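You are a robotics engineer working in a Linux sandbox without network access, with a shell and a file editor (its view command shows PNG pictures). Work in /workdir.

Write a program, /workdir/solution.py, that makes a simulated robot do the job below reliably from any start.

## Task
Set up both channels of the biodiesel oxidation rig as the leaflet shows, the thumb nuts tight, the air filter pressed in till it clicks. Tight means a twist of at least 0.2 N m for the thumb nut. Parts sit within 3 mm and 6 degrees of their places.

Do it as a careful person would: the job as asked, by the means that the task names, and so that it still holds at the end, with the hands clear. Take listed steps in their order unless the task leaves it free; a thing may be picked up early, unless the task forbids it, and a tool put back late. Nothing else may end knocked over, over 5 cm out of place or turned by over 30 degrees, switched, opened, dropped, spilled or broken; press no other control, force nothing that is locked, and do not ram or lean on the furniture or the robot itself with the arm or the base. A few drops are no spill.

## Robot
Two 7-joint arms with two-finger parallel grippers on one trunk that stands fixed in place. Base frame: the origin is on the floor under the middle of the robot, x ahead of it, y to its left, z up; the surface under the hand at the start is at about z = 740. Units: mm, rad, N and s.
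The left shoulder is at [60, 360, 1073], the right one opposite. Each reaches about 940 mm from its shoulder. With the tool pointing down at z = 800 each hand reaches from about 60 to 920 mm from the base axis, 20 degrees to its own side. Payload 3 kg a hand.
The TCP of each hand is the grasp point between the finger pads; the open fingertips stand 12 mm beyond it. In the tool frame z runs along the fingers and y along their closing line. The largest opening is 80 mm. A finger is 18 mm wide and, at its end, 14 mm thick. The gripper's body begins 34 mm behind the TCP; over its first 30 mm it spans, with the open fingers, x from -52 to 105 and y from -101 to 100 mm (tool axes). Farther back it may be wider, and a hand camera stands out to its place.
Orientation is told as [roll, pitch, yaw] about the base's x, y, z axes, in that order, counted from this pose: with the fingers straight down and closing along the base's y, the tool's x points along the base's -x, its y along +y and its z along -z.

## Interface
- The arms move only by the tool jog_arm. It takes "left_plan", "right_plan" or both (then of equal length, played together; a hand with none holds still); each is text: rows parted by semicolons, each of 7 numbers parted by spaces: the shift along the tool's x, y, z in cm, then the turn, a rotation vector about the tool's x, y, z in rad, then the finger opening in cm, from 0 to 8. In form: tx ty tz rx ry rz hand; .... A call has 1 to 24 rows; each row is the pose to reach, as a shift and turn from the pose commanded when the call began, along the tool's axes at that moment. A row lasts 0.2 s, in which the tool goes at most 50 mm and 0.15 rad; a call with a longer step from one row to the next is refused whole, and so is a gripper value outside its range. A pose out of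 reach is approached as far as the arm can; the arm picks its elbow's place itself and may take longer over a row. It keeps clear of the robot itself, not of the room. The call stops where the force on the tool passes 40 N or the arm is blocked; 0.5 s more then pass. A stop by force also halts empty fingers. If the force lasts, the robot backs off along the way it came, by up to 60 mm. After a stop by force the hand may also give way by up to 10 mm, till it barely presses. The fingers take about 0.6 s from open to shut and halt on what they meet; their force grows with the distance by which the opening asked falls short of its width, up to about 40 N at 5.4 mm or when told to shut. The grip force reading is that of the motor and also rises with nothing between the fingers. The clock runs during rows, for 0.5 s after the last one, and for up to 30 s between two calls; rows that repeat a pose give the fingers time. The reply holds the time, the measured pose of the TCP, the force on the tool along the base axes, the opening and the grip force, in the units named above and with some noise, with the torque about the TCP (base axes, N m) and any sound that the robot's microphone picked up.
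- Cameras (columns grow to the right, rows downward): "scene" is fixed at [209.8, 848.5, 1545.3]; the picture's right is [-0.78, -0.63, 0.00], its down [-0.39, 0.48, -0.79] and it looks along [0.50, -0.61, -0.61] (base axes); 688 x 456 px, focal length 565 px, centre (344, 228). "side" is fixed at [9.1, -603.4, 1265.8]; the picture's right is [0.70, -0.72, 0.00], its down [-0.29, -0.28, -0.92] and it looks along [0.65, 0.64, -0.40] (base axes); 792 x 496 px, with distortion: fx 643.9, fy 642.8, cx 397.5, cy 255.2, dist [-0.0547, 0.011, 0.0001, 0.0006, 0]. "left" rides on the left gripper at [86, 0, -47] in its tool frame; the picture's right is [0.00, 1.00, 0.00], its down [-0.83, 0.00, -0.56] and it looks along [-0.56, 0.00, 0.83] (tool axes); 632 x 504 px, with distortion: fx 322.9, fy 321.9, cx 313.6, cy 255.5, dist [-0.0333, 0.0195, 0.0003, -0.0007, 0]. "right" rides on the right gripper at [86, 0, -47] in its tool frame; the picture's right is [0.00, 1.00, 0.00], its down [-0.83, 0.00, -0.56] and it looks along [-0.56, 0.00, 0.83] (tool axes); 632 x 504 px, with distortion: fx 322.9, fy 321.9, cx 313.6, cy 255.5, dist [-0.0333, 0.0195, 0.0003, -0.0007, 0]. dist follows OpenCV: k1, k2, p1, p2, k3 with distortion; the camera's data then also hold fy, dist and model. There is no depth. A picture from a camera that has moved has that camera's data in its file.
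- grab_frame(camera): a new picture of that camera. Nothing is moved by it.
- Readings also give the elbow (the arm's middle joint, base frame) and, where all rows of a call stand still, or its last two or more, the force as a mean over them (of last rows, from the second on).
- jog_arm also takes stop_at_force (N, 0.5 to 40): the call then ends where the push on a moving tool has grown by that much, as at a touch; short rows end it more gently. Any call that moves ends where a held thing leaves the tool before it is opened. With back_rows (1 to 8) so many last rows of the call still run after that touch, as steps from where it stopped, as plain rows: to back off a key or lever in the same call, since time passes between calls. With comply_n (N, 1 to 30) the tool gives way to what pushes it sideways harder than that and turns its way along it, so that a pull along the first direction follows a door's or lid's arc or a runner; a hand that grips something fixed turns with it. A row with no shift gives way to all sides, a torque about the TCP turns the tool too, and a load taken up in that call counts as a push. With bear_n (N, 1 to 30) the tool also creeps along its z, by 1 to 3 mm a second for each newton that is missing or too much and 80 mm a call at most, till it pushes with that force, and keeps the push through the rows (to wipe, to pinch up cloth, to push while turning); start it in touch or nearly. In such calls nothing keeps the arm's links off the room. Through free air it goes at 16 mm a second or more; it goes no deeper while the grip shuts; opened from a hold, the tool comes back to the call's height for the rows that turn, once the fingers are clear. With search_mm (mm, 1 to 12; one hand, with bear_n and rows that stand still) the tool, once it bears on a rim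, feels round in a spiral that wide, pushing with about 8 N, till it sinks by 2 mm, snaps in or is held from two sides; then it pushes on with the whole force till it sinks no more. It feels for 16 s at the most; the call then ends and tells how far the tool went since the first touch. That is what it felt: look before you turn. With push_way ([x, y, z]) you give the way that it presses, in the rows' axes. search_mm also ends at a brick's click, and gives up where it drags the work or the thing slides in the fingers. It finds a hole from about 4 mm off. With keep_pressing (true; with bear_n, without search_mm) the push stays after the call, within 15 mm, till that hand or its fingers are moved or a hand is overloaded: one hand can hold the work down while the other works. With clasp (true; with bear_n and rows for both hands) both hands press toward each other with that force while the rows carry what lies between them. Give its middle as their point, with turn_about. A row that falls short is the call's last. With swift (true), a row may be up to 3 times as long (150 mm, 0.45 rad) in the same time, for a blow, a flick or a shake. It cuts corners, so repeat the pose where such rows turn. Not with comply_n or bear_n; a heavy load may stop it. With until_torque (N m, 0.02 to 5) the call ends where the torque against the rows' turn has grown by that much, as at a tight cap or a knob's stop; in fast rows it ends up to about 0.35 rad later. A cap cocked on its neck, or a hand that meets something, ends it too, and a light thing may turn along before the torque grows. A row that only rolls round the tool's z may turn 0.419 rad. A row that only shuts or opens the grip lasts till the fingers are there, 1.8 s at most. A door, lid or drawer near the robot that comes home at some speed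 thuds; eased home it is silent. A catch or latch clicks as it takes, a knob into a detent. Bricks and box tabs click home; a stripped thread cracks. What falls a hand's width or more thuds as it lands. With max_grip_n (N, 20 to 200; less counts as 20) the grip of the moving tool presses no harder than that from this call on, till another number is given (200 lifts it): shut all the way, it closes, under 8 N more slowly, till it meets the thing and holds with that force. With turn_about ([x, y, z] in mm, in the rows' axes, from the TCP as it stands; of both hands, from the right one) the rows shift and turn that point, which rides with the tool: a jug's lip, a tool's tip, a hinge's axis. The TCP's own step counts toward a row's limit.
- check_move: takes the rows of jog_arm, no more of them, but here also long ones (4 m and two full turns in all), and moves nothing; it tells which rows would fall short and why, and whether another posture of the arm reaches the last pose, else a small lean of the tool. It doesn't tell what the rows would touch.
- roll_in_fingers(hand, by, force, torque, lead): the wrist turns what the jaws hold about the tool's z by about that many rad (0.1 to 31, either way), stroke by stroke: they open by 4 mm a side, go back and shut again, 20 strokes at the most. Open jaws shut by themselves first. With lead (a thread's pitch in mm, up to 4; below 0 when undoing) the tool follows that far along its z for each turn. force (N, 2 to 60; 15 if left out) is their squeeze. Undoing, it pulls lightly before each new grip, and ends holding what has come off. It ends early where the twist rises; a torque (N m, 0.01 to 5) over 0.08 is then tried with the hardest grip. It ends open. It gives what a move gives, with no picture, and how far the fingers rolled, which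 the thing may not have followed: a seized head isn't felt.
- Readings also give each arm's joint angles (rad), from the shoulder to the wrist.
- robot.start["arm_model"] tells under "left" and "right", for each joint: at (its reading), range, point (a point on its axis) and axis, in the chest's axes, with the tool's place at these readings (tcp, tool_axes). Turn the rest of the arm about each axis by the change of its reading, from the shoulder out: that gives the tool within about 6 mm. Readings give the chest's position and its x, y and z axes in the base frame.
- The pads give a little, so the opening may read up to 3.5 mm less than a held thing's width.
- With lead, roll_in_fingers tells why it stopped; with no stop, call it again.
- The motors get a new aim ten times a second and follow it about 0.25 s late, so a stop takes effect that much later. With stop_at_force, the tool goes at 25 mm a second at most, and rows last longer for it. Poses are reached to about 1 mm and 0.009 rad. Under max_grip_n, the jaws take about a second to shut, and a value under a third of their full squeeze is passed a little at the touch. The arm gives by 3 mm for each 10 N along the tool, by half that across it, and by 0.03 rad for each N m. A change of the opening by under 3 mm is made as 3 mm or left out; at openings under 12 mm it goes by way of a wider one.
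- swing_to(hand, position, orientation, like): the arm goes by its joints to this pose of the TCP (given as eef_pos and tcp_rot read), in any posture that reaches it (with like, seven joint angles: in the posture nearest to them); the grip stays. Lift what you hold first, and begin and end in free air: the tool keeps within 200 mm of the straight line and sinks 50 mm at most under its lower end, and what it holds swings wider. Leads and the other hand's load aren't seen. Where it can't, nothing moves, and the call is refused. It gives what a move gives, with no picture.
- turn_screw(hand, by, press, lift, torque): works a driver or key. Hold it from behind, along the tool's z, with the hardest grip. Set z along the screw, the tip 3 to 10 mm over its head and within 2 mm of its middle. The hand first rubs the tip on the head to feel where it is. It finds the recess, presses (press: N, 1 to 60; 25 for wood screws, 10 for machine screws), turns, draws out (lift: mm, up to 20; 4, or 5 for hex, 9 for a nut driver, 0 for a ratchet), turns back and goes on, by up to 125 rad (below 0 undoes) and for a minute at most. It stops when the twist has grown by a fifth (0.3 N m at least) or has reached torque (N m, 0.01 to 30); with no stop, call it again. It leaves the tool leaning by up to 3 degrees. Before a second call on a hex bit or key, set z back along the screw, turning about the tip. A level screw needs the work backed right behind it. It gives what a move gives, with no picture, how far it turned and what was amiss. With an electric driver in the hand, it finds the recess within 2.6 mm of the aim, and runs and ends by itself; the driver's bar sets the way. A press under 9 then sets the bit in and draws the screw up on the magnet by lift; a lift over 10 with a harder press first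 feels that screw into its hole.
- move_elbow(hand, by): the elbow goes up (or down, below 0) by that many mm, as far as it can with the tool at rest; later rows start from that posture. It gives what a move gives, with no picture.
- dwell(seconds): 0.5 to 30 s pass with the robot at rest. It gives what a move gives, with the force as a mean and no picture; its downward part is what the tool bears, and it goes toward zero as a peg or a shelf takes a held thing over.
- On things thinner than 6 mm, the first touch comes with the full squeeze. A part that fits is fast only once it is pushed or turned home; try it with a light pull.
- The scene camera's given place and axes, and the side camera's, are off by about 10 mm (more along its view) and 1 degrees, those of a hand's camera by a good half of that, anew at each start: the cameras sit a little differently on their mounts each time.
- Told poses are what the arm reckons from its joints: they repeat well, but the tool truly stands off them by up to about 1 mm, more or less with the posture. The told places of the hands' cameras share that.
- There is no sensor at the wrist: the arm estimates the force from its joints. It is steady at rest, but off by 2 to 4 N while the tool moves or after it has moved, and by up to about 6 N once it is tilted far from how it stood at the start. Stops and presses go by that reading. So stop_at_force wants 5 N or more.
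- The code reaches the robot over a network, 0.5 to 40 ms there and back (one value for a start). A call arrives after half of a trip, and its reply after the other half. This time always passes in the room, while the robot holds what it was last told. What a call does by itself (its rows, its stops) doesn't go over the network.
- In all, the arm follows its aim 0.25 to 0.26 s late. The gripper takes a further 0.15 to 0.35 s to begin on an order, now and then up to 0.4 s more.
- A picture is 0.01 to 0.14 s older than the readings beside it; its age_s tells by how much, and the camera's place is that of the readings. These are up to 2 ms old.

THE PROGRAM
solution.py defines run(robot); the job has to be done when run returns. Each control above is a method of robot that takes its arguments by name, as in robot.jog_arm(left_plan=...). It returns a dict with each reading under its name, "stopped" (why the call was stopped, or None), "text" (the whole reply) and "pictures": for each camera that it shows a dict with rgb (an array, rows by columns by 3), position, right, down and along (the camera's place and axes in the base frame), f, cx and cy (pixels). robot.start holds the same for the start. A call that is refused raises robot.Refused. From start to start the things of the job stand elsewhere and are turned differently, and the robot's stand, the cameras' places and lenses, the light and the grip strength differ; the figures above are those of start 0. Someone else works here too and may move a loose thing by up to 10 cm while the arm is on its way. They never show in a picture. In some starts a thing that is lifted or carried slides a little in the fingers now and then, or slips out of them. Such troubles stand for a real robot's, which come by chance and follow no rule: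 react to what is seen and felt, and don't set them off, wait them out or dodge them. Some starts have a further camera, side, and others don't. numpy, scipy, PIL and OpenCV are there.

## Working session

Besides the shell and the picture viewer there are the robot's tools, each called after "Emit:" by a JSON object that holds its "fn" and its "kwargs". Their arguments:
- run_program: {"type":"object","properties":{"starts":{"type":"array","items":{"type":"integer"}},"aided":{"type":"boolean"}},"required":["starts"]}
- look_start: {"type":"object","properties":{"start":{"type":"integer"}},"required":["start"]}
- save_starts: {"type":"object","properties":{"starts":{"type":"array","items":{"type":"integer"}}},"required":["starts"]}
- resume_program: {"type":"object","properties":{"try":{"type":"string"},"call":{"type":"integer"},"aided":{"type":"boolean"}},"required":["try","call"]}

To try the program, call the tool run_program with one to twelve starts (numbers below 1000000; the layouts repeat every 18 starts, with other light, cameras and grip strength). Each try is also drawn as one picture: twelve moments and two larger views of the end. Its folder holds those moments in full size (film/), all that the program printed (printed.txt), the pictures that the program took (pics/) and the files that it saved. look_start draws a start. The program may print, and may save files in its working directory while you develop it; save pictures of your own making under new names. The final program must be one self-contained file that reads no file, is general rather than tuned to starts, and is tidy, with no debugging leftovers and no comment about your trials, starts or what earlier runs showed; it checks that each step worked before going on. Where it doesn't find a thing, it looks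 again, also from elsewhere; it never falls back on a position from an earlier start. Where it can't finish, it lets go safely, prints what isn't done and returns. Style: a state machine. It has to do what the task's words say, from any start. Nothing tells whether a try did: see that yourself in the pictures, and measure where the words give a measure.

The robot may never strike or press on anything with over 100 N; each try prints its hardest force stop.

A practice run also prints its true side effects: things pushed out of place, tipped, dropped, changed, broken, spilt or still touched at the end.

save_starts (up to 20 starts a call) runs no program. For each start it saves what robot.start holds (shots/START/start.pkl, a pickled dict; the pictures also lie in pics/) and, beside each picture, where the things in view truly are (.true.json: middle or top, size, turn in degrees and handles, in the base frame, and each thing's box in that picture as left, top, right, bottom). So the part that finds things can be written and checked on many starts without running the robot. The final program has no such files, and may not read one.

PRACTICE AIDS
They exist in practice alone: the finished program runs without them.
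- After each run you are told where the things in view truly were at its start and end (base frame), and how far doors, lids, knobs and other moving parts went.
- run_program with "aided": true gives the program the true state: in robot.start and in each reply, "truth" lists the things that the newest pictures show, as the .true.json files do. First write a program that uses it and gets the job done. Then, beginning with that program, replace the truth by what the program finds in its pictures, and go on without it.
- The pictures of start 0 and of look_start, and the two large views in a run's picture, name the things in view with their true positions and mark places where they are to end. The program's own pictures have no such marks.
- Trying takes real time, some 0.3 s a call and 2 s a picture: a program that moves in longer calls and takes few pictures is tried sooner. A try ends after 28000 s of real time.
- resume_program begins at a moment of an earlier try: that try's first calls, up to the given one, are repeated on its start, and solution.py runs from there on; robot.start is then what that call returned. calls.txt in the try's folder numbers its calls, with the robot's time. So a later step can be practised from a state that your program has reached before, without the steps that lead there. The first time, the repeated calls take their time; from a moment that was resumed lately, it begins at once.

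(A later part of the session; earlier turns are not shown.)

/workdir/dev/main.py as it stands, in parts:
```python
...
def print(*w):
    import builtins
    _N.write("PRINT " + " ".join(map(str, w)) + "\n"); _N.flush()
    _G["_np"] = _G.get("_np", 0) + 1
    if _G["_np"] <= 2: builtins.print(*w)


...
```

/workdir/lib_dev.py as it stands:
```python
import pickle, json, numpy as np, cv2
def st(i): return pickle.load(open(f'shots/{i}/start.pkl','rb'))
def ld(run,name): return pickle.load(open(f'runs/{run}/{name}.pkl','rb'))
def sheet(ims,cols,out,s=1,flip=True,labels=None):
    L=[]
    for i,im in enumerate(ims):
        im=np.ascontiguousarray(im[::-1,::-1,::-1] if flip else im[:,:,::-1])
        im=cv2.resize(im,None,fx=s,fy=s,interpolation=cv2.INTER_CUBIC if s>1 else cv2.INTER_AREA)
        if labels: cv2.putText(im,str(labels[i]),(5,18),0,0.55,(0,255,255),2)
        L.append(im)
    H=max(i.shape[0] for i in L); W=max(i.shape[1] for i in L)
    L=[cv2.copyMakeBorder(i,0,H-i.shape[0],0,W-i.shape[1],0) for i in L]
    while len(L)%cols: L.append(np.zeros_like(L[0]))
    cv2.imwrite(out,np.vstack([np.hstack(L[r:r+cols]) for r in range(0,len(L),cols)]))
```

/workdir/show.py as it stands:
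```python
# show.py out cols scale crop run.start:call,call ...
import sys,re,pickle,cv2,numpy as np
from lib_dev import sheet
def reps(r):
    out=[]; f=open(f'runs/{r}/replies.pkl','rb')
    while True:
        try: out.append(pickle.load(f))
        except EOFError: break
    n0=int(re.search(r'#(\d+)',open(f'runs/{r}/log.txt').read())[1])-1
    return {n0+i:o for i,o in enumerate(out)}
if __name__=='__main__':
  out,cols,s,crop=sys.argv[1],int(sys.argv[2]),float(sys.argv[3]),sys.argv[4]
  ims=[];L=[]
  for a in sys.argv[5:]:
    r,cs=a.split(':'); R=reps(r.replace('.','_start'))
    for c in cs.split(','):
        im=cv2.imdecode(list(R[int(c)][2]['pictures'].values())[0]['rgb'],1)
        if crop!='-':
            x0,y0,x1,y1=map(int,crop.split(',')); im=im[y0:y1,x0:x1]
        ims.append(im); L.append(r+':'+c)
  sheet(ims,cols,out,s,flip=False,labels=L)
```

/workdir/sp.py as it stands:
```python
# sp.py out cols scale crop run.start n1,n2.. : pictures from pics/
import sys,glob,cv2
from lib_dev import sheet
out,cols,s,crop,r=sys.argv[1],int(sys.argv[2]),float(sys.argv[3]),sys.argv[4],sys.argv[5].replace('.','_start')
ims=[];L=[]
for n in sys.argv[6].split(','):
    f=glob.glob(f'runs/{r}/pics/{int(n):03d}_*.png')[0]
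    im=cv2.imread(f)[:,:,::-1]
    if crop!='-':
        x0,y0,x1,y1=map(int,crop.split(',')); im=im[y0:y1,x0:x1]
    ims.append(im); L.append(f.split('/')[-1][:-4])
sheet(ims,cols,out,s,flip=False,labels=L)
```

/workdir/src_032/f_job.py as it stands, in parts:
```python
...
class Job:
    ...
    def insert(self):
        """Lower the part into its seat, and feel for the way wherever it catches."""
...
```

View /workdir/v/a.png

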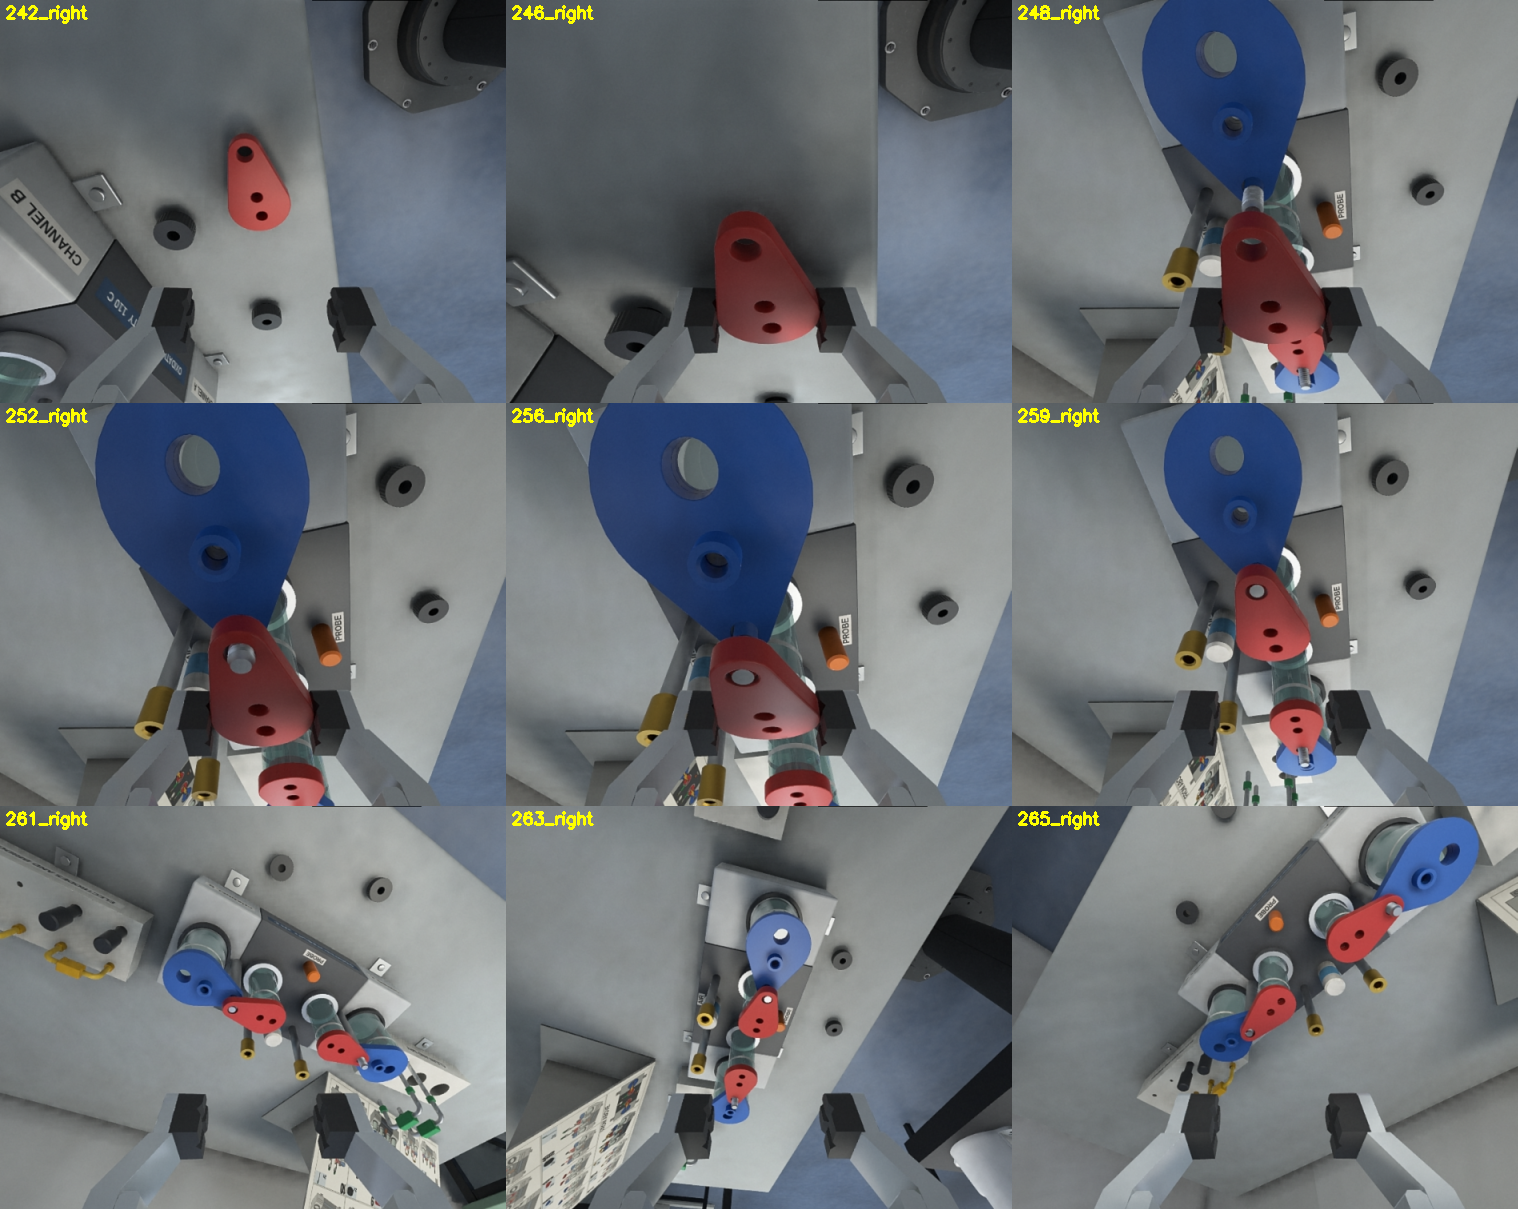

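```bash
cd /workdir && python3 sp.py v/a.png 3 0.8 - 032.118 310,314,316,345,347,349,351,353,355;  awk '{printf "%s:%s:%s ", $1,$2,substr($4,1,4)}' runs/032_start118/calls.txt | cut -c3300-5200; ls runs/032_start118/film
```

```text
411.3:jog_ 233:414.4:jog_ 234:414.4:grab 235:415.8:jog_ 236:417.1:jog_ 237:418.6:jog_ 238:418.6:grab 239:422.6:jog_ 240:422.6:grab 241:423.7:jog_ 242:429.0:jog_ 243:432.0:jog_ 244:433.5:jog_ 245:434.8:jog_ 246:434.8:grab 247:437.2:jog_ 248:437.2:grab 249:438.5:jog_ 250:439.8:jog_ 251:441.4:jog_ 252:441.4:grab 253:444.9:jog_ 254:444.9:grab 255:446.0:jog_ 256:447.9:jog_ 257:510.4:roll 258:511.3:jog_ 259:574.1:roll 260:575.0:jog_ 261:626.6:roll 262:628.0:jog_ 263:629.1:jog_ 264:630.4:jog_ 265:630.4:grab 266:634.5:jog_ 267:637.2:jog_ 268:637.2:grab 269:638.5:jog_ 270:639.8:jog_ 271:641.4:jog_ 272:641.4:grab 273:645.2:jog_ 274:645.2:grab 275:646.3:jog_ 276:648.1:jog_ 277:670.0:roll 278:670.9:jog_ 279:674.1:roll 280:675.5:jog_ 281:726.5:roll 282:727.4:jog_ 283:789.5:roll 284:790.9:jog_ 285:851.6:roll 286:852.5:jog_ 287:912.2:roll 288:913.6:jog_ 289:972.6:roll 290:973.5:jog_ 291:1041.9:roll 292:1042.8:jog_ 293:1043.9:jog_ 294:1045.2:jog_ 295:1047.1:jog_ 296:1047.1:grab 297:1049.9:jog_ 298:1049.9:grab 299:1054.6:jog_ 300:1054.6:grab 301:1087.3:jog_ 302:1087.3:grab 303:1090.1:jog_ 304:1090.1:grab 305:1094.8:jog_ 306:1094.8:grab 307:1101.9:jog_ 308:1101.9:grab 309:1104.7:jog_ 310:1104.7:grab 311:1109.4:jog_ 312:1109.4:grab 313:1117.0:jog_ 314:1117.0:grab 315:1119.8:jog_ 316:1119.8:grab 317:1125.3:jog_ 318:1125.3:grab 319:1133.2:jog_ 320:1136.8:jog_ 321:1136.8:grab 322:1140.3:jog_ 323:1140.3:grab 324:1145.5:jog_ 325:1145.5:grab 326:1153.4:jog_ 327:1155.9:jog_ 328:1156.0:grab 329:1158.7:jog_ 330:1158.7:grab 331:1163.5:jog_ 332:1163.5:grab 333:1196.6:jog_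 334:1196.6:grab 335:1199.3:jog_ 336:1199.3:grab 337:1204.1:jog_ 338:1204.1:grab 339:1236.6:jog_ 340:1236.6:grab 341:1239.4:jog_ 342:1239.4:grab 343:1244.1:jog_ 344:1244.1:grab 345:1252.9:jog_ 346:1252.9:grab 347:1255.6:jog_ 348:1255.6:grab 349:1260.3:jog_ 350:1260.3:grab 351:1267.4:jog_ 352:1267.4:grab 353:1270.1:jog_ 354:1270.1:g
00_0s.png
01_36s.png
02_82s.png
03_122s.png
04_172s.png
05_250s.png
06_322s.png
07_510s.png
08_852s.png
09_1102s.png
10_1305s.png
11_1516s.png
```

View /workdir/v/a.png

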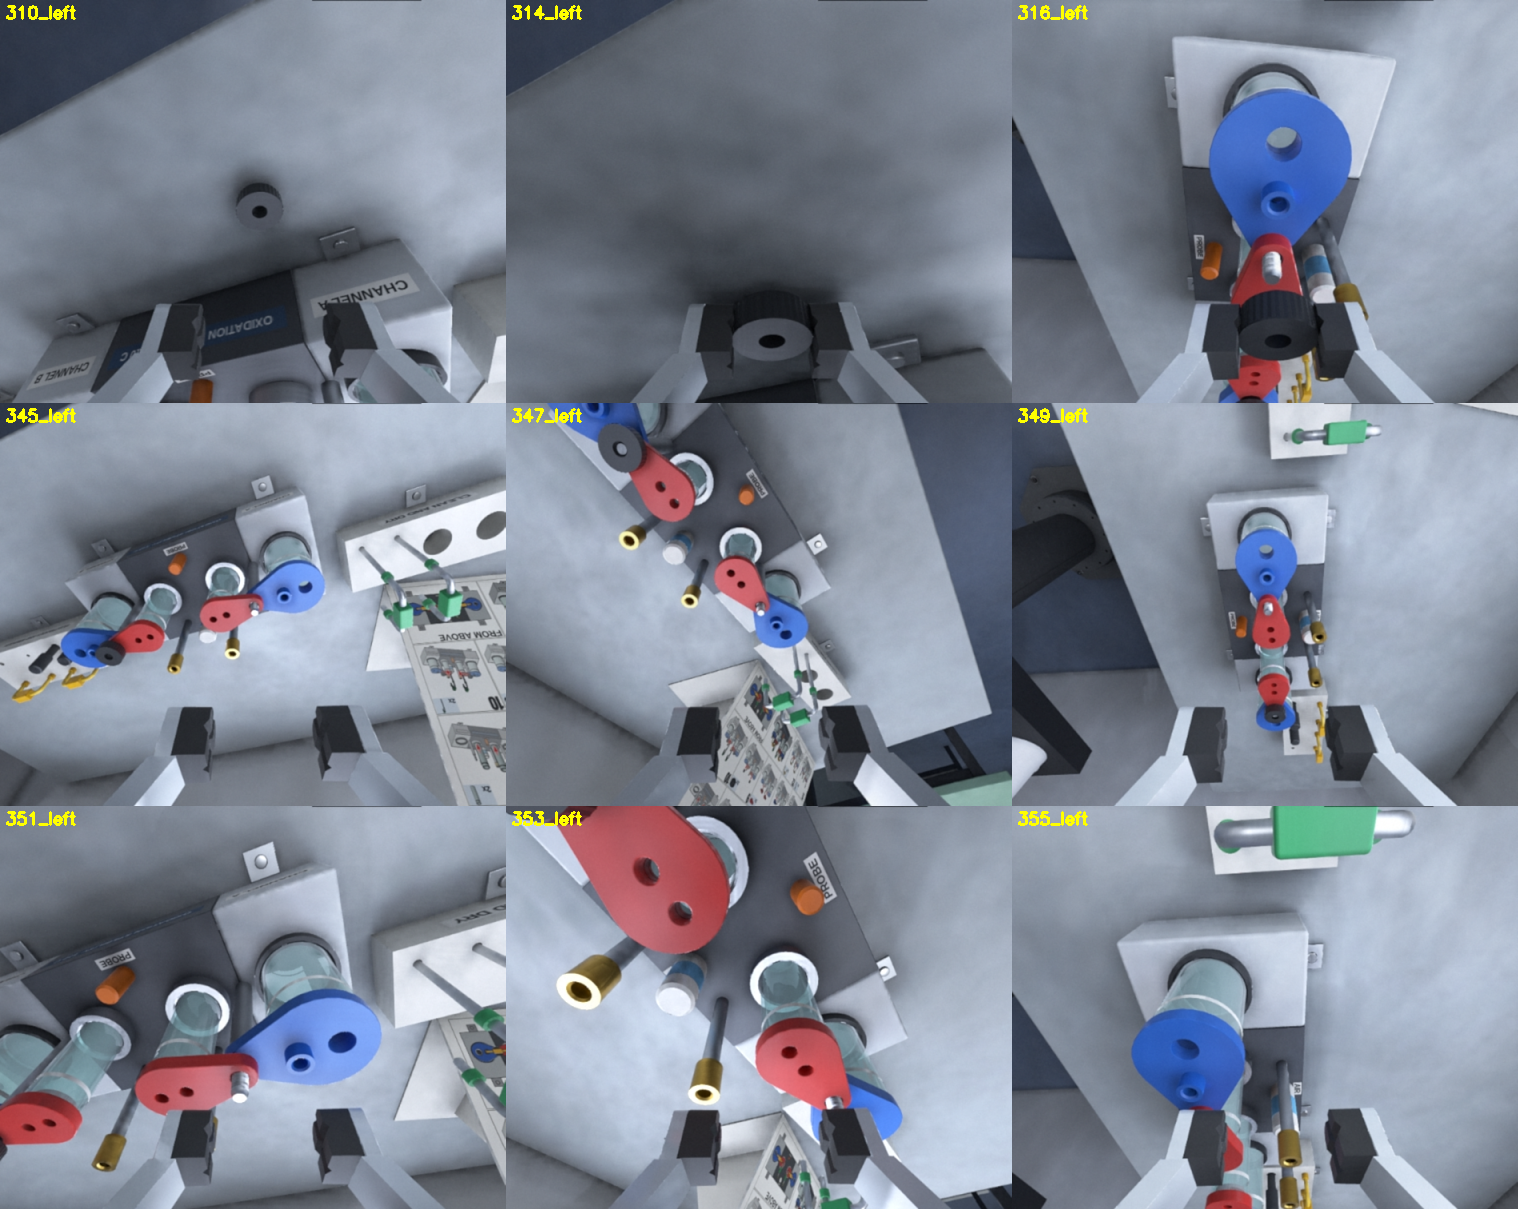

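```bash
cd /workdir
cat > solution.py <<'E'
def run(robot):
    print("START", robot.start["text"])
    robot.grab_frame(camera="left")
    r = robot.roll_in_fingers(hand="left", by=16, force=15, torque=0.45, lead=1.25)
    print("ROLL", r["text"])
    robot.grab_frame(camera="left")
    robot.grab_frame(camera="scene")
E
grep -h -A3 "^#.* roll_in" runs/031_start109/log.txt | cut -c1-700 | head -40; cat slips.py | head -30
```

```text
#234 roll_in_fingers {'hand': 'right', 'by': 16, 'force': 15, 'torque': 0.45, 'lead': 1.25}
time_s: 483.6
left_eef_pos: [441.1, 470.8, 1052.3]
left_tcp_rot: [0.0, 0.0, -0.002]
--
#236 roll_in_fingers {'hand': 'right', 'by': 16, 'force': 15, 'torque': 0.45, 'lead': 1.25}
time_s: 548.7
left_eef_pos: [441.1, 470.8, 1052.3]
left_tcp_rot: [0.0, 0.0, -0.002]
--
#238 roll_in_fingers {'hand': 'right', 'by': 16, 'force': 15, 'torque': 0.45, 'lead': 1.25}
time_s: 590.6
left_eef_pos: [441.1, 470.8, 1052.3]
left_tcp_rot: [0.0, 0.0, -0.002]
--
#255 roll_in_fingers {'hand': 'left', 'by': 16, 'force': 15, 'torque': 0.45, 'lead': 1.25}
time_s: 676.7
left_eef_pos: [724.6, 126.6, 902.0]
left_tcp_rot: [0.005, 0.014, -1.842]
--
#257 roll_in_fingers {'hand': 'left', 'by': 16, 'force': 15, 'torque': 0.45, 'lead': 1.25}
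time_s: 742.0
left_eef_pos: [725.0, 126.7, 899.4]
left_tcp_rot: [0.005, 0.017, -2.134]
--
#259 roll_in_fingers {'hand': 'left', 'by': 16, 'force': 15, 'torque': 0.45, 'lead': 1.25}
time_s: 804.9
left_eef_pos: [724.7, 126.7, 897.6]
left_tcp_rot: [0.0, 0.016, -1.461]
import sys,glob,re,numpy as np
from show import reps
for d in sorted(sum([glob.glob(f'runs/{r}_start*') for r in sys.argv[1:]],[])):
    if 'left the tool' not in open(d+'/log.txt').read(): continue
    R=reps(d[5:]); steps=[(int(m[2]),m[1]) for m in re.finditer(r"=== \[\((.*?)\)\] call (\d+)",open(d+'/notes.txt').read())]
    for n,(name,kw,o) in R.items():
        if o.get('stopped') and 'left the tool' in o['stopped']:
            a='left' if 'left_plan' in kw else 'right'; k=n-1
            while a+'_eef_pos' not in R[k][2]: k-=1
            p0,p1=np.array(R[k][2][a+'_eef_pos']),np.array(o[a+'_eef_pos'])
            print(d[5:],n,[s for c,s in steps if c<=n][-1],a,'from',p0,'moved',(p1-p0).round(),'dt %.1f'%(o['time_s']-R[k][2]['time_s']),o['stopped'][11:18],'of',kw[a+'_plan'].count(';')+1,'gap',o[a+'_finger_gap'],o.get('heard'))
```

Emit:
{"fn": "resume_program", "kwargs": {"try": "032_start118", "call": 276}}

```text
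start 118: the program ran to its end; ended at 670 s after 4 calls; force stops 0; side effects: ox nut0 is still touched; picture: runs/033_start118/film.png
truly, at the start (base frame, mm): heat sleeve middle [685.0, 245.0, 769.0], turned -84.0 degrees; reaction tube middle [775.0, 407.0, 806.0], turned -90.0 degrees; measuring cup middle [610.0, 408.0, 775.0], turned -110.0 degrees; cup cover middle [565.0, 309.0, 752.0], turned -102.0 degrees; tube head middle [576.0, 203.0, 747.0], turned 80.0 degrees; air lance middle [780.0, 300.0, 817.0], turned 0.0 degrees; electrode middle [757.0, -160.0, 788.0], turned -90.0 degrees; vapour bridge middle [807.0, -190.0, 796.0], turned -90.0 degrees; heat sleeve middle [698.0, -160.0, 769.0], turned -107.0 degrees; reaction tube middle [775.0, 347.0, 806.0], turned -90.0 degrees; measuring cup middle [675.0, -308.0, 775.0], turned -116.0 degrees; cup cover middle [588.0, -196.0, 752.0], turned 89.0 degrees; tube head middle [593.0, -63.0, 747.0], turned -92.0 degrees; air lance middle [780.0, 258.0, 817.0], turned 0.0 degrees; electrode middle [757.0, -210.0, 788.0], turned -90.0 degrees; vapour bridge middle [807.0, -290.0, 796.0], turned -90.0 degrees
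truly, at the end (base frame, mm): heat sleeve middle [725.0, 92.0, 779.0], turned 158.0 degrees; reaction tube middle [726.0, 92.0, 813.0], turned -159.0 degrees; measuring cup middle [726.0, 167.0, 830.0], turned -169.0 degrees; cup cover middle [726.0, 156.0, 870.0], turned -91.0 degrees; tube head middle [726.0, 104.0, 874.0], turned 92.0 degrees; air lance middle [780.0, 300.0, 817.0], turned 0.0 degrees; electrode middle [757.0, -160.0, 788.0], turned -90.0 degrees; vapour bridge middle [807.0, -190.0, 796.0], turned -90.0 degrees; heat sleeve middle [725.0, 8.0, 779.0], turned -61.0 degrees; reaction tube middle [725.0, 8.0, 813.0], turned -75.0 degrees; measuring cup middle [725.0, -67.0, 830.0], turned -72.0 degrees; cup cover middle [725.0, -56.0, 870.0], turned 90.0 degrees; tube head middle [725.0, -4.0, 874.0], turned -90.0 degrees; air lance middle [780.0, 258.0, 817.0], turned 0.0 degrees; electrode middle [757.0, -210.0, 788.0], turned -90.0 degrees; vapour bridge middle [807.0, -290.0, 796.0], turned -90.0 degrees
START time_s: 648.1
left_eef_pos: [725.0, 127.4, 904.5]
left_tcp_rot: [0.0, -0.007, -1.484]
left_force: [-0.1, -2.2, -5.2]
left_wrist_torque: [0.01, -0.18, -0.04]
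left_finger_gap: 25.0
left_grasp_force: 34.3
left_joint angles: [-0.29, 0.853, 0.822, 1.518, -0.675, 1.068, -0.791]
left_elbow: [340.8, 381.0, 1238.0]
right_eef_pos: [441.2, -471.0, 1051.7]
right_tcp_rot: [0.0, -0.002, 0.005]
right_force: [-0.1, 0.0, 1.2]
right_wrist_torque: [0.25, 0.27, 0.19]
right_finger_gap: 34.5
right_grasp_force: 0.0
right_joint angles: [-0.131, -0.445, -0.145, 2.574, -0.073, 1.007, -0.229]
right_elbow: [-4.0, -364.0, 1393.1]
left joints allow a turn about the tool's z of: [2.967, -3.142]
chest position: [0.1, -0.2, 1073.0]
chest axes: [[1.0, 0.0, -0.0001], [0.0, 1.0, 0.0001], [0.0001, -0.0001, 1.0]]
stopped in row 7 (left hand): the force on the tool changed by as much as was asked; the commanded pose now lies on the row's line, as far along as the tool got
ROLL time_s: 670.1
left_eef_pos: [724.8, 131.5, 910.7]
left_tcp_rot: [-0.005, -0.007, -0.965]
left_force: [0.6, 0.5, 0.4]
left_mean force: [0.58, 0.66, 0.58]
left_wrist_torque: [0.07, -0.11, -0.06]
left_finger_gap: 0.0
left_grasp_force: 19.9
left_joint angles: [-0.141, 0.74, 0.595, 1.539, -0.456, 1.0, -0.386]
left_elbow: [327.1, 350.9, 1259.9]
right_eef_pos: [441.1, -470.9, 1051.8]
right_tcp_rot: [0.0, -0.002, 0.005]
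right_force: [-0.1, -0.1, 1.4]
right_mean force: [-0.1, -0.06, 1.39]
right_wrist_torque: [0.36, 0.08, -0.02]
right_finger_gap: 34.5
right_grasp_force: 0.1
right_joint angles: [-0.131, -0.445, -0.145, 2.574, -0.073, 1.007, -0.229]
right_elbow: [-4.0, -364.0, 1393.1]
chest position: [0.0, -0.1, 1073.0]
chest axes: [[1.0, 0.0, 0.0], [0.0, 1.0, 0.0], [0.0, 0.0, 1.0]]
fingers rolled: 2.618
strokes: 2
stopped: the grip shut on nothing
```

```bash
cd /workdir && ls runs/033_start118/pics runs/033_start118/film; python3 - <<'E'
import glob,cv2
from lib_dev import sheet
fs=sorted(glob.glob('runs/033_start118/pics/*_left.png'))[-2:]
sheet([cv2.imread(f)[:,:,::-1] for f in fs],2,'v/a.png',1.3,flip=False,labels=fs)
E
python3 - <<'E'
import sys,glob,re,numpy as np
sys.path.insert(0,'/workdir')
from show import reps
for d in sorted(glob.glob('/workdir/runs/031_start*')+glob.glob('/workdir/runs/026_start*')):
    R=reps(d.split('/')[-1]); prev=None
    for n,(name,kw,o) in R.items():
        if name=='roll_in_fingers':
            a=kw['hand']
            if R[n-2][0]!='roll_in_fingers':
                p=R[n-1][2]
                print('\n',d[-12:],a,p[a+'_eef_pos'],p[a+'_tcp_rot'][:2],p[a+'_force'],end=' | ')
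            print(np.round(np.subtract(o[a+'_eef_pos'],p[a+'_eef_pos']),1),o['fingers rolled'],o.get('strokes'),end='; ')
E
```

```text
runs/033_start118/film:
00_0s.png
01_25s.png
02_56s.png
03_82s.png
04_106s.png
05_137s.png
06_182s.png
07_234s.png
08_297s.png
09_387s.png
10_574s.png
11_670s.png

runs/033_start118/pics:
320_left.json
320_left.png
323_left.json
323_left.png
324_scene.json
324_scene.png

 026_start100 right [725.1, -27.0, 903.9] [-0.002, 0.003] [0.2, 0.6, 0.9] | [-0.3 -0.7 -3.6] 16.005 7; [-0.2 -0.3 -5.4] 16.005 7; [ 0.1 -0.2 -7.7] 9.338 8; 
 026_start100 left [724.9, 127.1, 905.0] [0.0, 0.002] [-0.6, -0.2, 0.1] | [ 0.1 -0.5 -3.2] 16.005 7; [-0.1 -0.4 -5.3] 16.005 7; [ 0.3 -1.  -6.9] 8.639 6; 
 026_start101 right [725.4, -27.1, 904.4] [0.005, -0.002] [1.0, 0.6, -0.2] | [-0.1 -0.5 -3.4] 16.005 7; [-0.2 -0.8 -6. ] 16.005 7; [-0.2 -0.4 -7.6] 7.348 5; 
 026_start101 left [725.5, 126.4, 905.0] [-0.005, 0.001] [-0.6, -1.3, 2.2] | [-0.2  0.6 -3. ] 16.005 7; [ 0.2  0.2 -4.8] 16.005 7; [-0.4 -0.3 -7.5] 6.388 5; 
 026_start102 right [725.6, -26.4, 906.9] [0.0, -0.003] [-1.8, 1.6, 2.5] | [-0.8 -0.8 -4.2] 16.005 7; [-1.  -1.1 -6.6] 16.005 7; [-0.2 -0.6 -9.6] 10.385 6; 
 026_start102 left [725.0, 128.8, 904.2] [-0.003, 0.0] [-1.8, 0.1, 0.1] | [ 0.1 -1.5 -3.4] 16.005 7; [ 0.2 -1.7 -6.2] 16.005 7; [ 0.6 -0.9 -6.2] 9.093 7; 
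 026_start104 right [725.2, -26.6, 904.7] [0.002, 0.0] [-0.8, 0.6, 0.7] | [-0.1 -0.6 -2.4] 16.005 7; [-0.2 -0.8 -6.9] 16.005 7; [-0.3 -0.6 -7.5] 10.943 6; 
 026_start104 left [725.2, 127.4, 905.0] [0.0, 0.0] [0.0, -0.5, 0.7] | [ 0.2 -0.3 -4.2] 16.005 7; [ 0.  -0.2 -6.5] 16.005 7; [ 0.3  0.6 -7.7] 9.268 6; 
 026_start105 right [724.6, -26.7, 905.0] [-0.005, 0.009] [0.0, -1.5, 0.6] | [-0.1  0.3 -4. ] 16.005 7; [ 0.2  0.3 -6.5] 16.005 7; [ 1.   0.1 -8.9] 7.365 5; 
 026_start105 left [725.4, 128.0, 904.2] [-0.002, 0.003] [-0.4, -0.2, 1.0] | [ 0.2 -0.1 -3.7] 16.005 7; [-0.2 -1.2 -5.9] 16.005 7; [ 0.6 -0.5 -7.7] 16.005 7; [-0.1 -0.9 -6.5] 2.426 4; 
 026_start106 right [724.7, -27.2, 904.7] [0.002, -0.002] [0.7, -0.9, -0.5] | [ 0.1  0.4 -1.9] 16.005 7; [-0.4  0.1 -5.2] 16.005 7; [ 1.6  0.4 -7.2] 7.697 5; 
 026_start106 left [725.1, 127.7, 905.0] [0.005, -0.002] [-0.5, 0.3, -0.9] | [-0.2 -1.4 -3.8] 16.005 7; [-0.1 -1.  -4.6] 16.005 7; [ 0.  -1.2 -6.7] 9.39 6; 
 026_start107 right [725.5, -25.1, 906.7] [0.0, 0.002] [0.0, 1.4, -1.0] | [-0.3 -2.  -2.1] 16.005 7; [-0.2 -2.  -7.5] 16.005 7; [ 0.  -2.1 -8.6] 10.489 6; 
 026_start107 left [725.1, 127.1, 903.8] [0.002, 0.007] [2.3, -1.2, 0.6] | [ 0.  -0.3 -2.7] 16.005 7; [ 0.4 -0.1 -5.9] 16.005 7; [ 0.2 -0.2 -7.5] 7.016 5; 
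 031_start103 right [724.7, -27.0, 904.7] [-0.004, 0.004] [0.3, -0.8, 1.7] | [ 0.4  0.9 -2.4] 16.005 7; [ 0.3  0.4 -6. ] 16.005 7; [-0.2  0.  -7.6] 7.435 5; 
 031_start103 left [724.9, 127.6, 903.9] [-0.002, -0.002] [1.2, 1.7, 3.4] | [ 0.  -0.4 -3.5] 16.005 7; [ 0.  -0.4 -4.3] 16.005 7; [ 0.1 -0.2 -6.4] 9.18 7; 
 031_start108 right [725.4, -27.1, 904.6] [-0.002, 0.005] [-1.1, 0.7, 0.7] | [ 0.  -0.2 -1.7] 16.005 7; [ 0.1 -0.4 -4.9] 16.005 7; [ 0.4 -0.6 -7.9] 6.929 5; 
 031_start108 left [725.0, 126.5, 904.5] [0.002, 0.007] [0.0, 0.1, 1.3] | [ 0.1  0.3 -2.5] 16.005 7; [ 0.   0.3 -6.5] 16.005 7; [ 0.6  0.8 -8.1] 16.005 6; [ 0.2  0.6 -9. ] 11.135 6; 
 031_start109 right [724.8, -26.3, 904.5] [0.002, 0.0] [-1.6, -1.5, 1.2] | [ 0.2 -0.4 -2.6] 16.005 7; [ 0.2 -0.6 -4.9] 16.005 7; [ 0.3 -0.8 -6.8] 7.522 5; 
 031_start109 left [724.6, 126.6, 904.3] [0.002, 0.003] [-1.3, -0.1, 0.0] | [ 0.   0.  -2.3] 16.005 7; [ 0.4  0.1 -4.9] 16.005 7; [ 0.1  0.1 -6.7] 10.751 7; 
 031_start110 right [724.1, -26.5, 904.2] [0.005, 0.0] [-1.3, -0.7, 1.6] | [-0.1 -0.7 -4.9] 16.005 7; [ 0.1  0.1 -7.2] 16.005 7; [-0.2 -0.1 -8. ] 8.517 6; 
 031_start110 left [724.6, 126.6, 904.6] [0.004, -0.003] [1.2, 1.4, 0.7] | [ 0.2  0.2 -1.1] 16.005 7; [-0.1 -0.7 -5.3] 16.005 7; [ 0.4  0.  -6.6] 6.58 5; 
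 031_start111 right [724.3, -26.9, 904.7] [0.002, 0.002] [0.6, 0.1, 0.6] | [ 0.2  0.1 -3.6] 16.005 7; [-0.1 -0.2 -7.2] 16.005 7; [ 0.3 -0.1 -6.8] 6.929 5; 
 031_start111 left [725.2, 127.2, 904.8] [-0.004, 0.003] [-0.1, 1.2, 0.9] | [ 0.2  0.7 -2.2] 16.005 7; [ 0.2  0.  -5.1] 16.005 7; [-0.1 -0.3 -6.7] 10.175 6; 
 031_start112 right [725.7, -27.3, 906.5] [0.002, -0.003] [0.9, -2.8, 1.4] | [-0.2 -0.2 -2.1] 16.005 7; [-0.5 -0.4 -5.5] 16.005 7; [-0.5 -0.3 -7.5] 10.507 6; 
 031_start112 left [725.8, 126.6, 905.5] [-0.003, 0.003] [0.8, 0.1, 1.8] | [-0.3  0.3 -3.1] 16.005 7; [-0.4  0.5 -6.6] 16.005 7; [-0.3  0.1 -7.1] 9.076 6; 
 031_start113 right [725.0, -27.7, 904.8] [0.0, 0.0] [-0.6, -0.2, 1.0] | [-0.1  0.1 -3.6] 16.005 7; [-0.3 -0.2 -6.6] 16.005 7; [-0.7  0.1 -8. ] 7.418 5; 
 031_start113 left [725.0, 126.9, 904.5] [0.0, -0.005] [-0.6, -0.6, -0.4] | [ 0.  -0.3 -3.1] 16.005 7; [-0.1 -0.1 -5.4] 16.005 7; [-0.2 -1.  -6.6] 9.023 6; 
 031_start114 right [724.7, -26.5, 904.8] [0.002, 0.0] [0.3, -0.8, -0.1] | [ 0.   0.2 -3. ] 16.005 7; [-0.2  0.1 -7.1] 16.005 7; [ 0.4  0.2 -7.5] 6.388 5; 
 031_start114 left [725.1, 127.4, 904.8] [0.0, 0.0] [1.1, -2.0, 1.3] | [-0.2 -0.9 -3.7] 16.005 7; [ 0.1 -0.1 -5.9] 16.005 7; [-0.2 -0.2 -6. ] 12.671 8; 
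```

View /workdir/v/a.png

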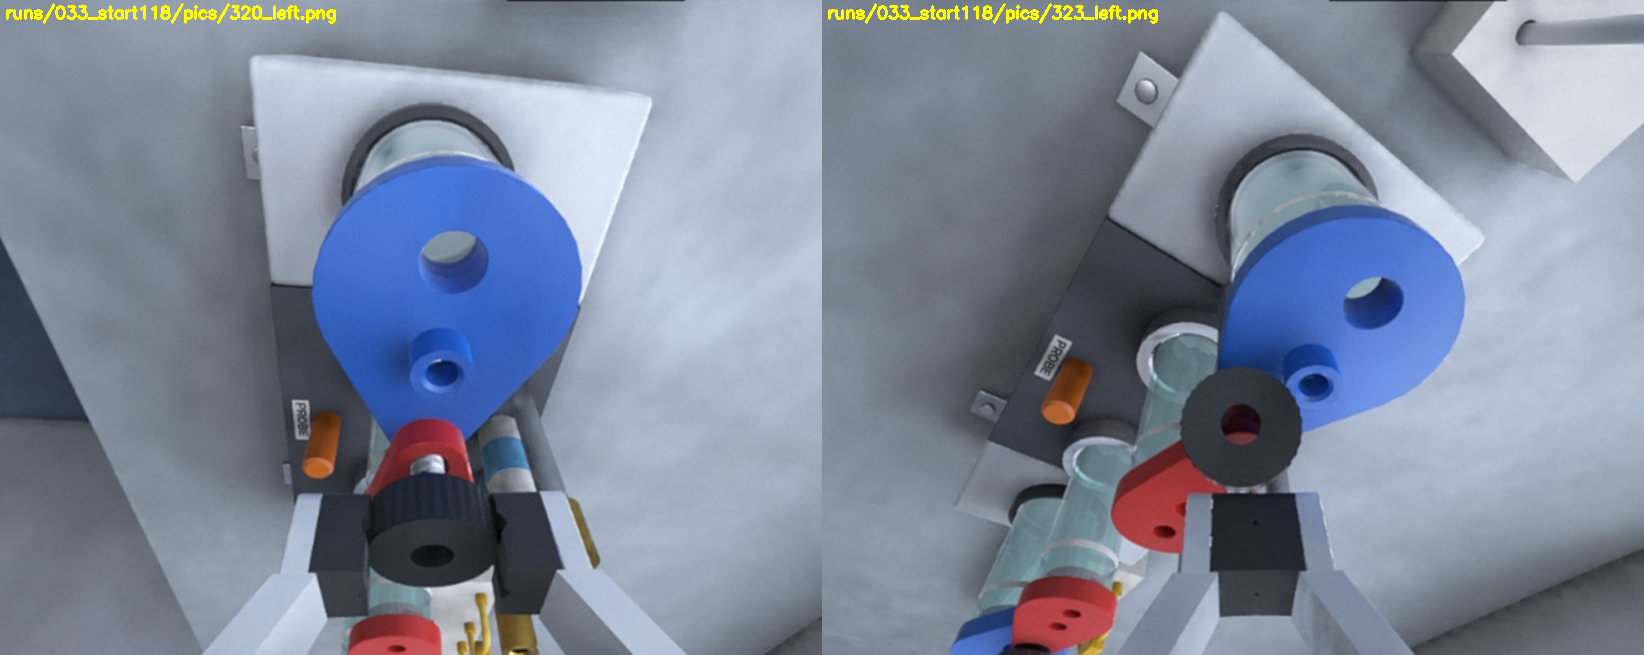

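```bash
cd /workdir && cat > solution.py <<'E'
def short(r):
    print(r["time_s"], r["left_eef_pos"], r["left_tcp_rot"], r["left_force"], r["left_wrist_torque"], r["left_finger_gap"], r["left_grasp_force"], r.get("fingers rolled"), r.get("strokes"), r["stopped"], r.get("heard"))
def run(robot):
    robot.grab_frame(camera="left")
    r = robot.roll_in_fingers(hand="left", by=2.6, force=15, torque=0.45, lead=1.25)
    short(r)
    robot.grab_frame(camera="left")
    short(robot.dwell(seconds=1))
    robot.grab_frame(camera="left")
E
```

```text
(no output)
```

Emit:
{"fn": "resume_program", "kwargs": {"try": "032_start118", "call": 276}}

```text
start 118: the program ran to its end; ended at 657 s after 5 calls; force stops 0; side effects: none; picture: runs/034_start118/film.png
truly, at the start (base frame, mm): heat sleeve middle [685.0, 245.0, 769.0], turned -84.0 degrees; reaction tube middle [775.0, 407.0, 806.0], turned -90.0 degrees; measuring cup middle [610.0, 408.0, 775.0], turned -110.0 degrees; cup cover middle [565.0, 309.0, 752.0], turned -102.0 degrees; tube head middle [576.0, 203.0, 747.0], turned 80.0 degrees; air lance middle [780.0, 300.0, 817.0], turned 0.0 degrees; electrode middle [757.0, -160.0, 788.0], turned -90.0 degrees; vapour bridge middle [807.0, -190.0, 796.0], turned -90.0 degrees; heat sleeve middle [698.0, -160.0, 769.0], turned -107.0 degrees; reaction tube middle [775.0, 347.0, 806.0], turned -90.0 degrees; measuring cup middle [675.0, -308.0, 775.0], turned -116.0 degrees; cup cover middle [588.0, -196.0, 752.0], turned 89.0 degrees; tube head middle [593.0, -63.0, 747.0], turned -92.0 degrees; air lance middle [780.0, 258.0, 817.0], turned 0.0 degrees; electrode middle [757.0, -210.0, 788.0], turned -90.0 degrees; vapour bridge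 middle [807.0, -290.0, 796.0], turned -90.0 degrees
truly, at the end (base frame, mm): heat sleeve middle [725.0, 92.0, 779.0], turned 158.0 degrees; reaction tube middle [726.0, 92.0, 813.0], turned -159.0 degrees; measuring cup middle [725.0, 167.0, 830.0], turned -167.0 degrees; cup cover middle [725.0, 156.0, 870.0], turned -90.0 degrees; tube head middle [726.0, 104.0, 874.0], turned 92.0 degrees; air lance middle [780.0, 300.0, 817.0], turned 0.0 degrees; electrode middle [757.0, -160.0, 788.0], turned -90.0 degrees; vapour bridge middle [807.0, -190.0, 796.0], turned -90.0 degrees; heat sleeve middle [725.0, 8.0, 779.0], turned -61.0 degrees; reaction tube middle [725.0, 8.0, 813.0], turned -75.0 degrees; measuring cup middle [725.0, -67.0, 830.0], turned -72.0 degrees; cup cover middle [725.0, -56.0, 870.0], turned 90.0 degrees; tube head middle [725.0, -4.0, 874.0], turned -90.0 degrees; air lance middle [780.0, 258.0, 817.0], turned 0.0 degrees; electrode middle [757.0, -210.0, 788.0], turned -90.0 degrees; vapour bridge middle [807.0, -290.0, 796.0], turned -90.0 degrees
655.9 [724.6, 132.7, 913.2] [0.0, 0.002, 2.197] [0.2, 0.4, -0.5] [0.05, -0.08, -0.07] 39.3 0.0 2.601 2 None None
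657.4 [724.6, 132.6, 913.2] [0.0, 0.002, 2.197] [0.1, 0.4, -0.4] [0.04, -0.09, -0.08] 39.3 0.0 None None None None
```

```bash
cd /workdir && cat > lp.py <<'E'
import glob,cv2,sys
from lib_dev import sheet
r=sorted(glob.glob('runs/*_start*'))[-1]
fs=sorted(glob.glob(r+'/pics/*_left.png')+glob.glob(r+'/pics/*_right.png'))[-int(sys.argv[1]):]
sheet([cv2.imread(f)[:,:,::-1] for f in fs],int(sys.argv[2]),'v/a.png',float(sys.argv[3]),flip=False,labels=[f[-14:] for f in fs])
E
python3 lp.py 3 3 0.9
```

```text
(no output)
```

View /workdir/v/a.png

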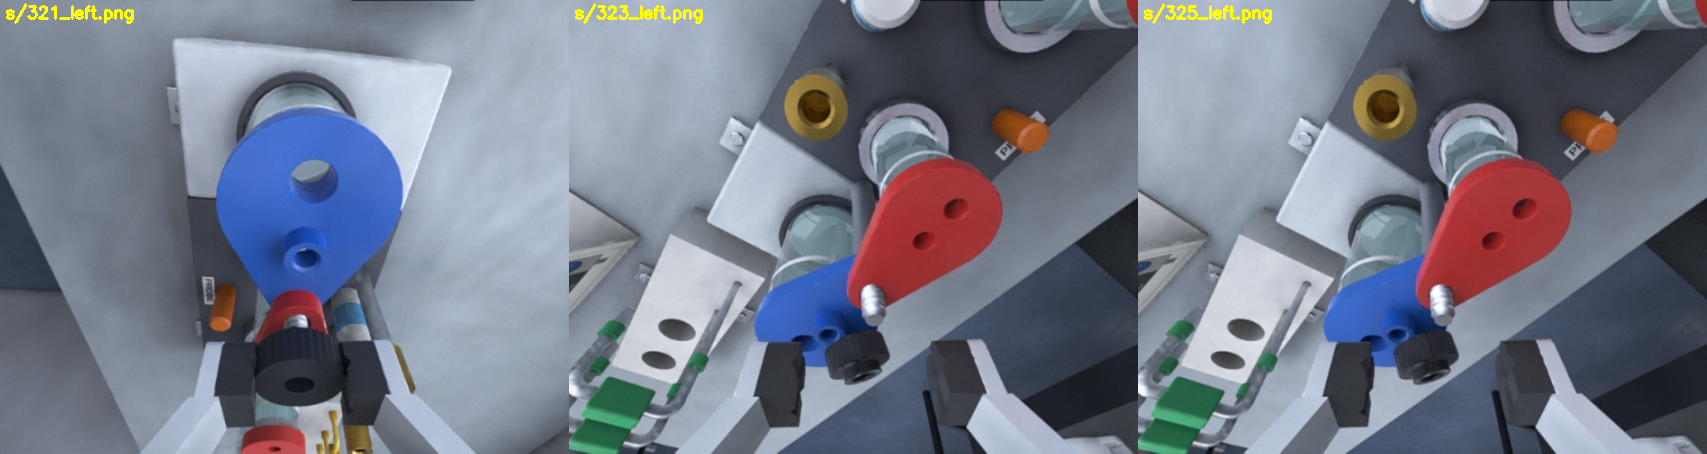

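```bash
cd /workdir && cat > solution.py <<'E'
def short(t,r):
    print(t,r["time_s"], r["left_eef_pos"], r["left_tcp_rot"], r["left_force"], r.get("left_mean force"), r["left_wrist_torque"], r["left_finger_gap"], r["left_grasp_force"], r.get("fingers rolled"), r.get("strokes"), str(r["stopped"])[:40], r.get("heard"))
def run(robot):
    def rows(L): return "; ".join("0 0 %.3f 0 0 %.3f 0"%r for r in L)
    def pull():
        r=robot.jog_arm(left_plan=rows([(-0.1*k,0) for k in range(1,6)]),stop_at_force=8); short("pull",r)
        short("dwell",robot.dwell(seconds=0.5))
    short("dwell",robot.dwell(seconds=1))
    short("bear",robot.jog_arm(left_plan=rows([(0,0)]*4),bear_n=5))
    short("back",robot.jog_arm(left_plan=rows([(0,-0.2*k) for k in range(1,13)]),bear_n=5))
    robot.grab_frame(camera="left")
    for k in range(4):
        short("fwd",robot.jog_arm(left_plan=rows([(0,0.2*k) for k in range(1,7)]),bear_n=5))
        pull()
        short("bear",robot.jog_arm(left_plan=rows([(0,0)]*6),bear_n=5))
    robot.grab_frame(camera="left")
    short("open",robot.jog_arm(left_plan="0 0 0 0 0 0 3.5; 0 0 0 0 0 0 3.5; 0 0 0 0 0 0 3.5"))
    r = robot.roll_in_fingers(hand="left", by=8, force=15, torque=0.45, lead=1.25)
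    short("roll",r)
    robot.grab_frame(camera="left")
E
```

```text
(no output)
```

Emit:
{"fn": "resume_program", "kwargs": {"try": "032_start118", "call": 276}}

```text
start 118: the program ran to its end; ended at 718 s after 24 calls; force stops 0; side effects: none; picture: runs/035_start118/film.png
truly, at the start (base frame, mm): heat sleeve middle [685.0, 245.0, 769.0], turned -84.0 degrees; reaction tube middle [775.0, 407.0, 806.0], turned -90.0 degrees; measuring cup middle [610.0, 408.0, 775.0], turned -110.0 degrees; cup cover middle [565.0, 309.0, 752.0], turned -102.0 degrees; tube head middle [576.0, 203.0, 747.0], turned 80.0 degrees; air lance middle [780.0, 300.0, 817.0], turned 0.0 degrees; electrode middle [757.0, -160.0, 788.0], turned -90.0 degrees; vapour bridge middle [807.0, -190.0, 796.0], turned -90.0 degrees; heat sleeve middle [698.0, -160.0, 769.0], turned -107.0 degrees; reaction tube middle [775.0, 347.0, 806.0], turned -90.0 degrees; measuring cup middle [675.0, -308.0, 775.0], turned -116.0 degrees; cup cover middle [588.0, -196.0, 752.0], turned 89.0 degrees; tube head middle [593.0, -63.0, 747.0], turned -92.0 degrees; air lance middle [780.0, 258.0, 817.0], turned 0.0 degrees; electrode middle [757.0, -210.0, 788.0], turned -90.0 degrees; vapour bridge middle [807.0, -290.0, 796.0], turned -90.0 degrees
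truly, at the end (base frame, mm): heat sleeve middle [725.0, 92.0, 779.0], turned 158.0 degrees; reaction tube middle [726.0, 92.0, 813.0], turned -159.0 degrees; measuring cup middle [725.0, 167.0, 830.0], turned -167.0 degrees; cup cover middle [725.0, 156.0, 870.0], turned -90.0 degrees; tube head middle [726.0, 105.0, 874.0], turned 92.0 degrees; air lance middle [780.0, 300.0, 817.0], turned 0.0 degrees; electrode middle [757.0, -160.0, 788.0], turned -90.0 degrees; vapour bridge middle [807.0, -190.0, 796.0], turned -90.0 degrees; heat sleeve middle [725.0, 8.0, 779.0], turned -61.0 degrees; reaction tube middle [725.0, 8.0, 813.0], turned -75.0 degrees; measuring cup middle [725.0, -67.0, 830.0], turned -72.0 degrees; cup cover middle [725.0, -56.0, 870.0], turned 90.0 degrees; tube head middle [725.0, -4.0, 874.0], turned -90.0 degrees; air lance middle [780.0, 258.0, 817.0], turned 0.0 degrees; electrode middle [757.0, -210.0, 788.0], turned -90.0 degrees; vapour bridge middle [807.0, -290.0, 796.0], turned -90.0 degrees
one None None None
fwd 655.6 [724.5, 127.1, 904.1] [-0.002, -0.002, -0.281] [-2.9, -0.1, 6.1] None [0.08, 0.1, -0.01] 25.0 33.8 None None None None
pull 657.1 [724.6, 127.2, 904.1] [-0.002, 0.0, -0.281] [-0.2, -2.3, -2.9] None [0.08, 0.01, -0.01] 25.0 33.6 None None None None
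dwell 658.1 [724.6, 127.2, 904.1] [-0.002, 0.0, -0.281] [-0.3, -2.4, -2.8] [-0.19, -2.29, -3.01] [0.07, 0.0, 0.0] 25.0 34.0 None None None None
bear 659.8 [724.6, 127.1, 904.1] [0.002, -0.002, -0.283] [-2.6, -0.8, 4.1] [-2.82, -0.9, 4.28] [0.21, 0.07, 0.0] 25.0 34.0 None None None None
fwd 661.5 [725.0, 127.2, 904.0] [0.002, -0.003, -1.48] [-4.7, 1.0, 4.4] None [0.11, -0.01, 0.14] 25.0 34.4 None None None None
pull 663.0 [725.0, 127.2, 904.0] [0.002, -0.003, -1.482] [-1.9, -0.9, -5.1] None [0.09, -0.11, 0.13] 25.0 34.1 None None None None
dwell 664.0 [725.0, 127.2, 904.0] [0.002, -0.003, -1.482] [-1.9, -0.9, -5.1] [-1.92, -0.87, -5.04] [0.07, -0.08, 0.14] 25.0 34.1 None None None None
bear 665.7 [725.0, 127.2, 904.0] [0.002, -0.003, -1.482] [-5.3, 0.8, 4.1] [-5.28, 0.79, 4.37] [0.08, 0.02, 0.15] 25.0 34.4 None None None None
fwd 667.4 [725.4, 127.0, 903.7] [-0.002, -0.003, -2.681] [-3.0, -0.9, 4.4] None [0.12, -0.1, 0.01] 25.0 33.6 None None None None
pull 668.9 [725.4, 127.0, 903.7] [-0.002, -0.003, -2.681] [0.4, -3.1, -4.0] None [0.12, -0.12, 0.02] 25.0 34.3 None None None None
dwell 669.9 [725.4, 127.0, 903.7] [0.0, -0.003, -2.681] [1.0, -3.9, -4.7] [0.25, -2.96, -3.86] [0.18, -0.13, -0.01] 25.0 33.9 None None None None
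bear 671.6 [725.4, 127.0, 903.7] [-0.002, -0.003, -2.681] [-2.9, -1.1, 5.5] [-2.54, -1.32, 4.68] [0.08, -0.04, 0.0] 25.0 34.0 None None None None
fwd 673.4 [725.3, 126.6, 903.4] [0.005, 0.004, 2.396] [-3.6, -0.2, 4.1] None [-0.16, -0.15, 0.05] 25.0 33.8 None None None None
pull 674.9 [725.3, 126.6, 903.4] [0.007, 0.004, 2.394] [-0.4, -1.9, -3.6] None [-0.24, -0.11, 0.06] 25.0 34.0 None None None None
dwell 675.9 [725.3, 126.6, 903.4] [0.009, 0.004, 2.394] [-0.3, -1.9, -3.4] [-0.42, -1.91, -3.46] [-0.26, -0.09, 0.04] 25.0 33.7 None None None None
bear 677.6 [725.3, 126.6, 903.4] [0.009, 0.004, 2.394] [-3.2, -0.4, 5.9] [-2.82, -0.52, 4.56] [-0.24, 0.0, 0.06] 25.0 34.0 None None None None
open 679.6 [725.3, 126.6, 903.4] [0.009, 0.004, 2.394] [-0.6, 1.3, -1.0] [-0.69, 1.18, -1.11] [-0.09, -0.11, 0.07] 35.0 0.1 None None None None
roll 717.9 [725.3, 127.3, 901.7] [-0.002, 0.0, -2.461] [-0.1, 0.2, -2.1] [-0.08, 0.32, -2.03] [0.13, -0.14, 0.12] 40.1 0.1 7.994 4 None None
```

```bash
cd /workdir && python3 lp.py 3 3 0.9
```

```text
(no output)
```

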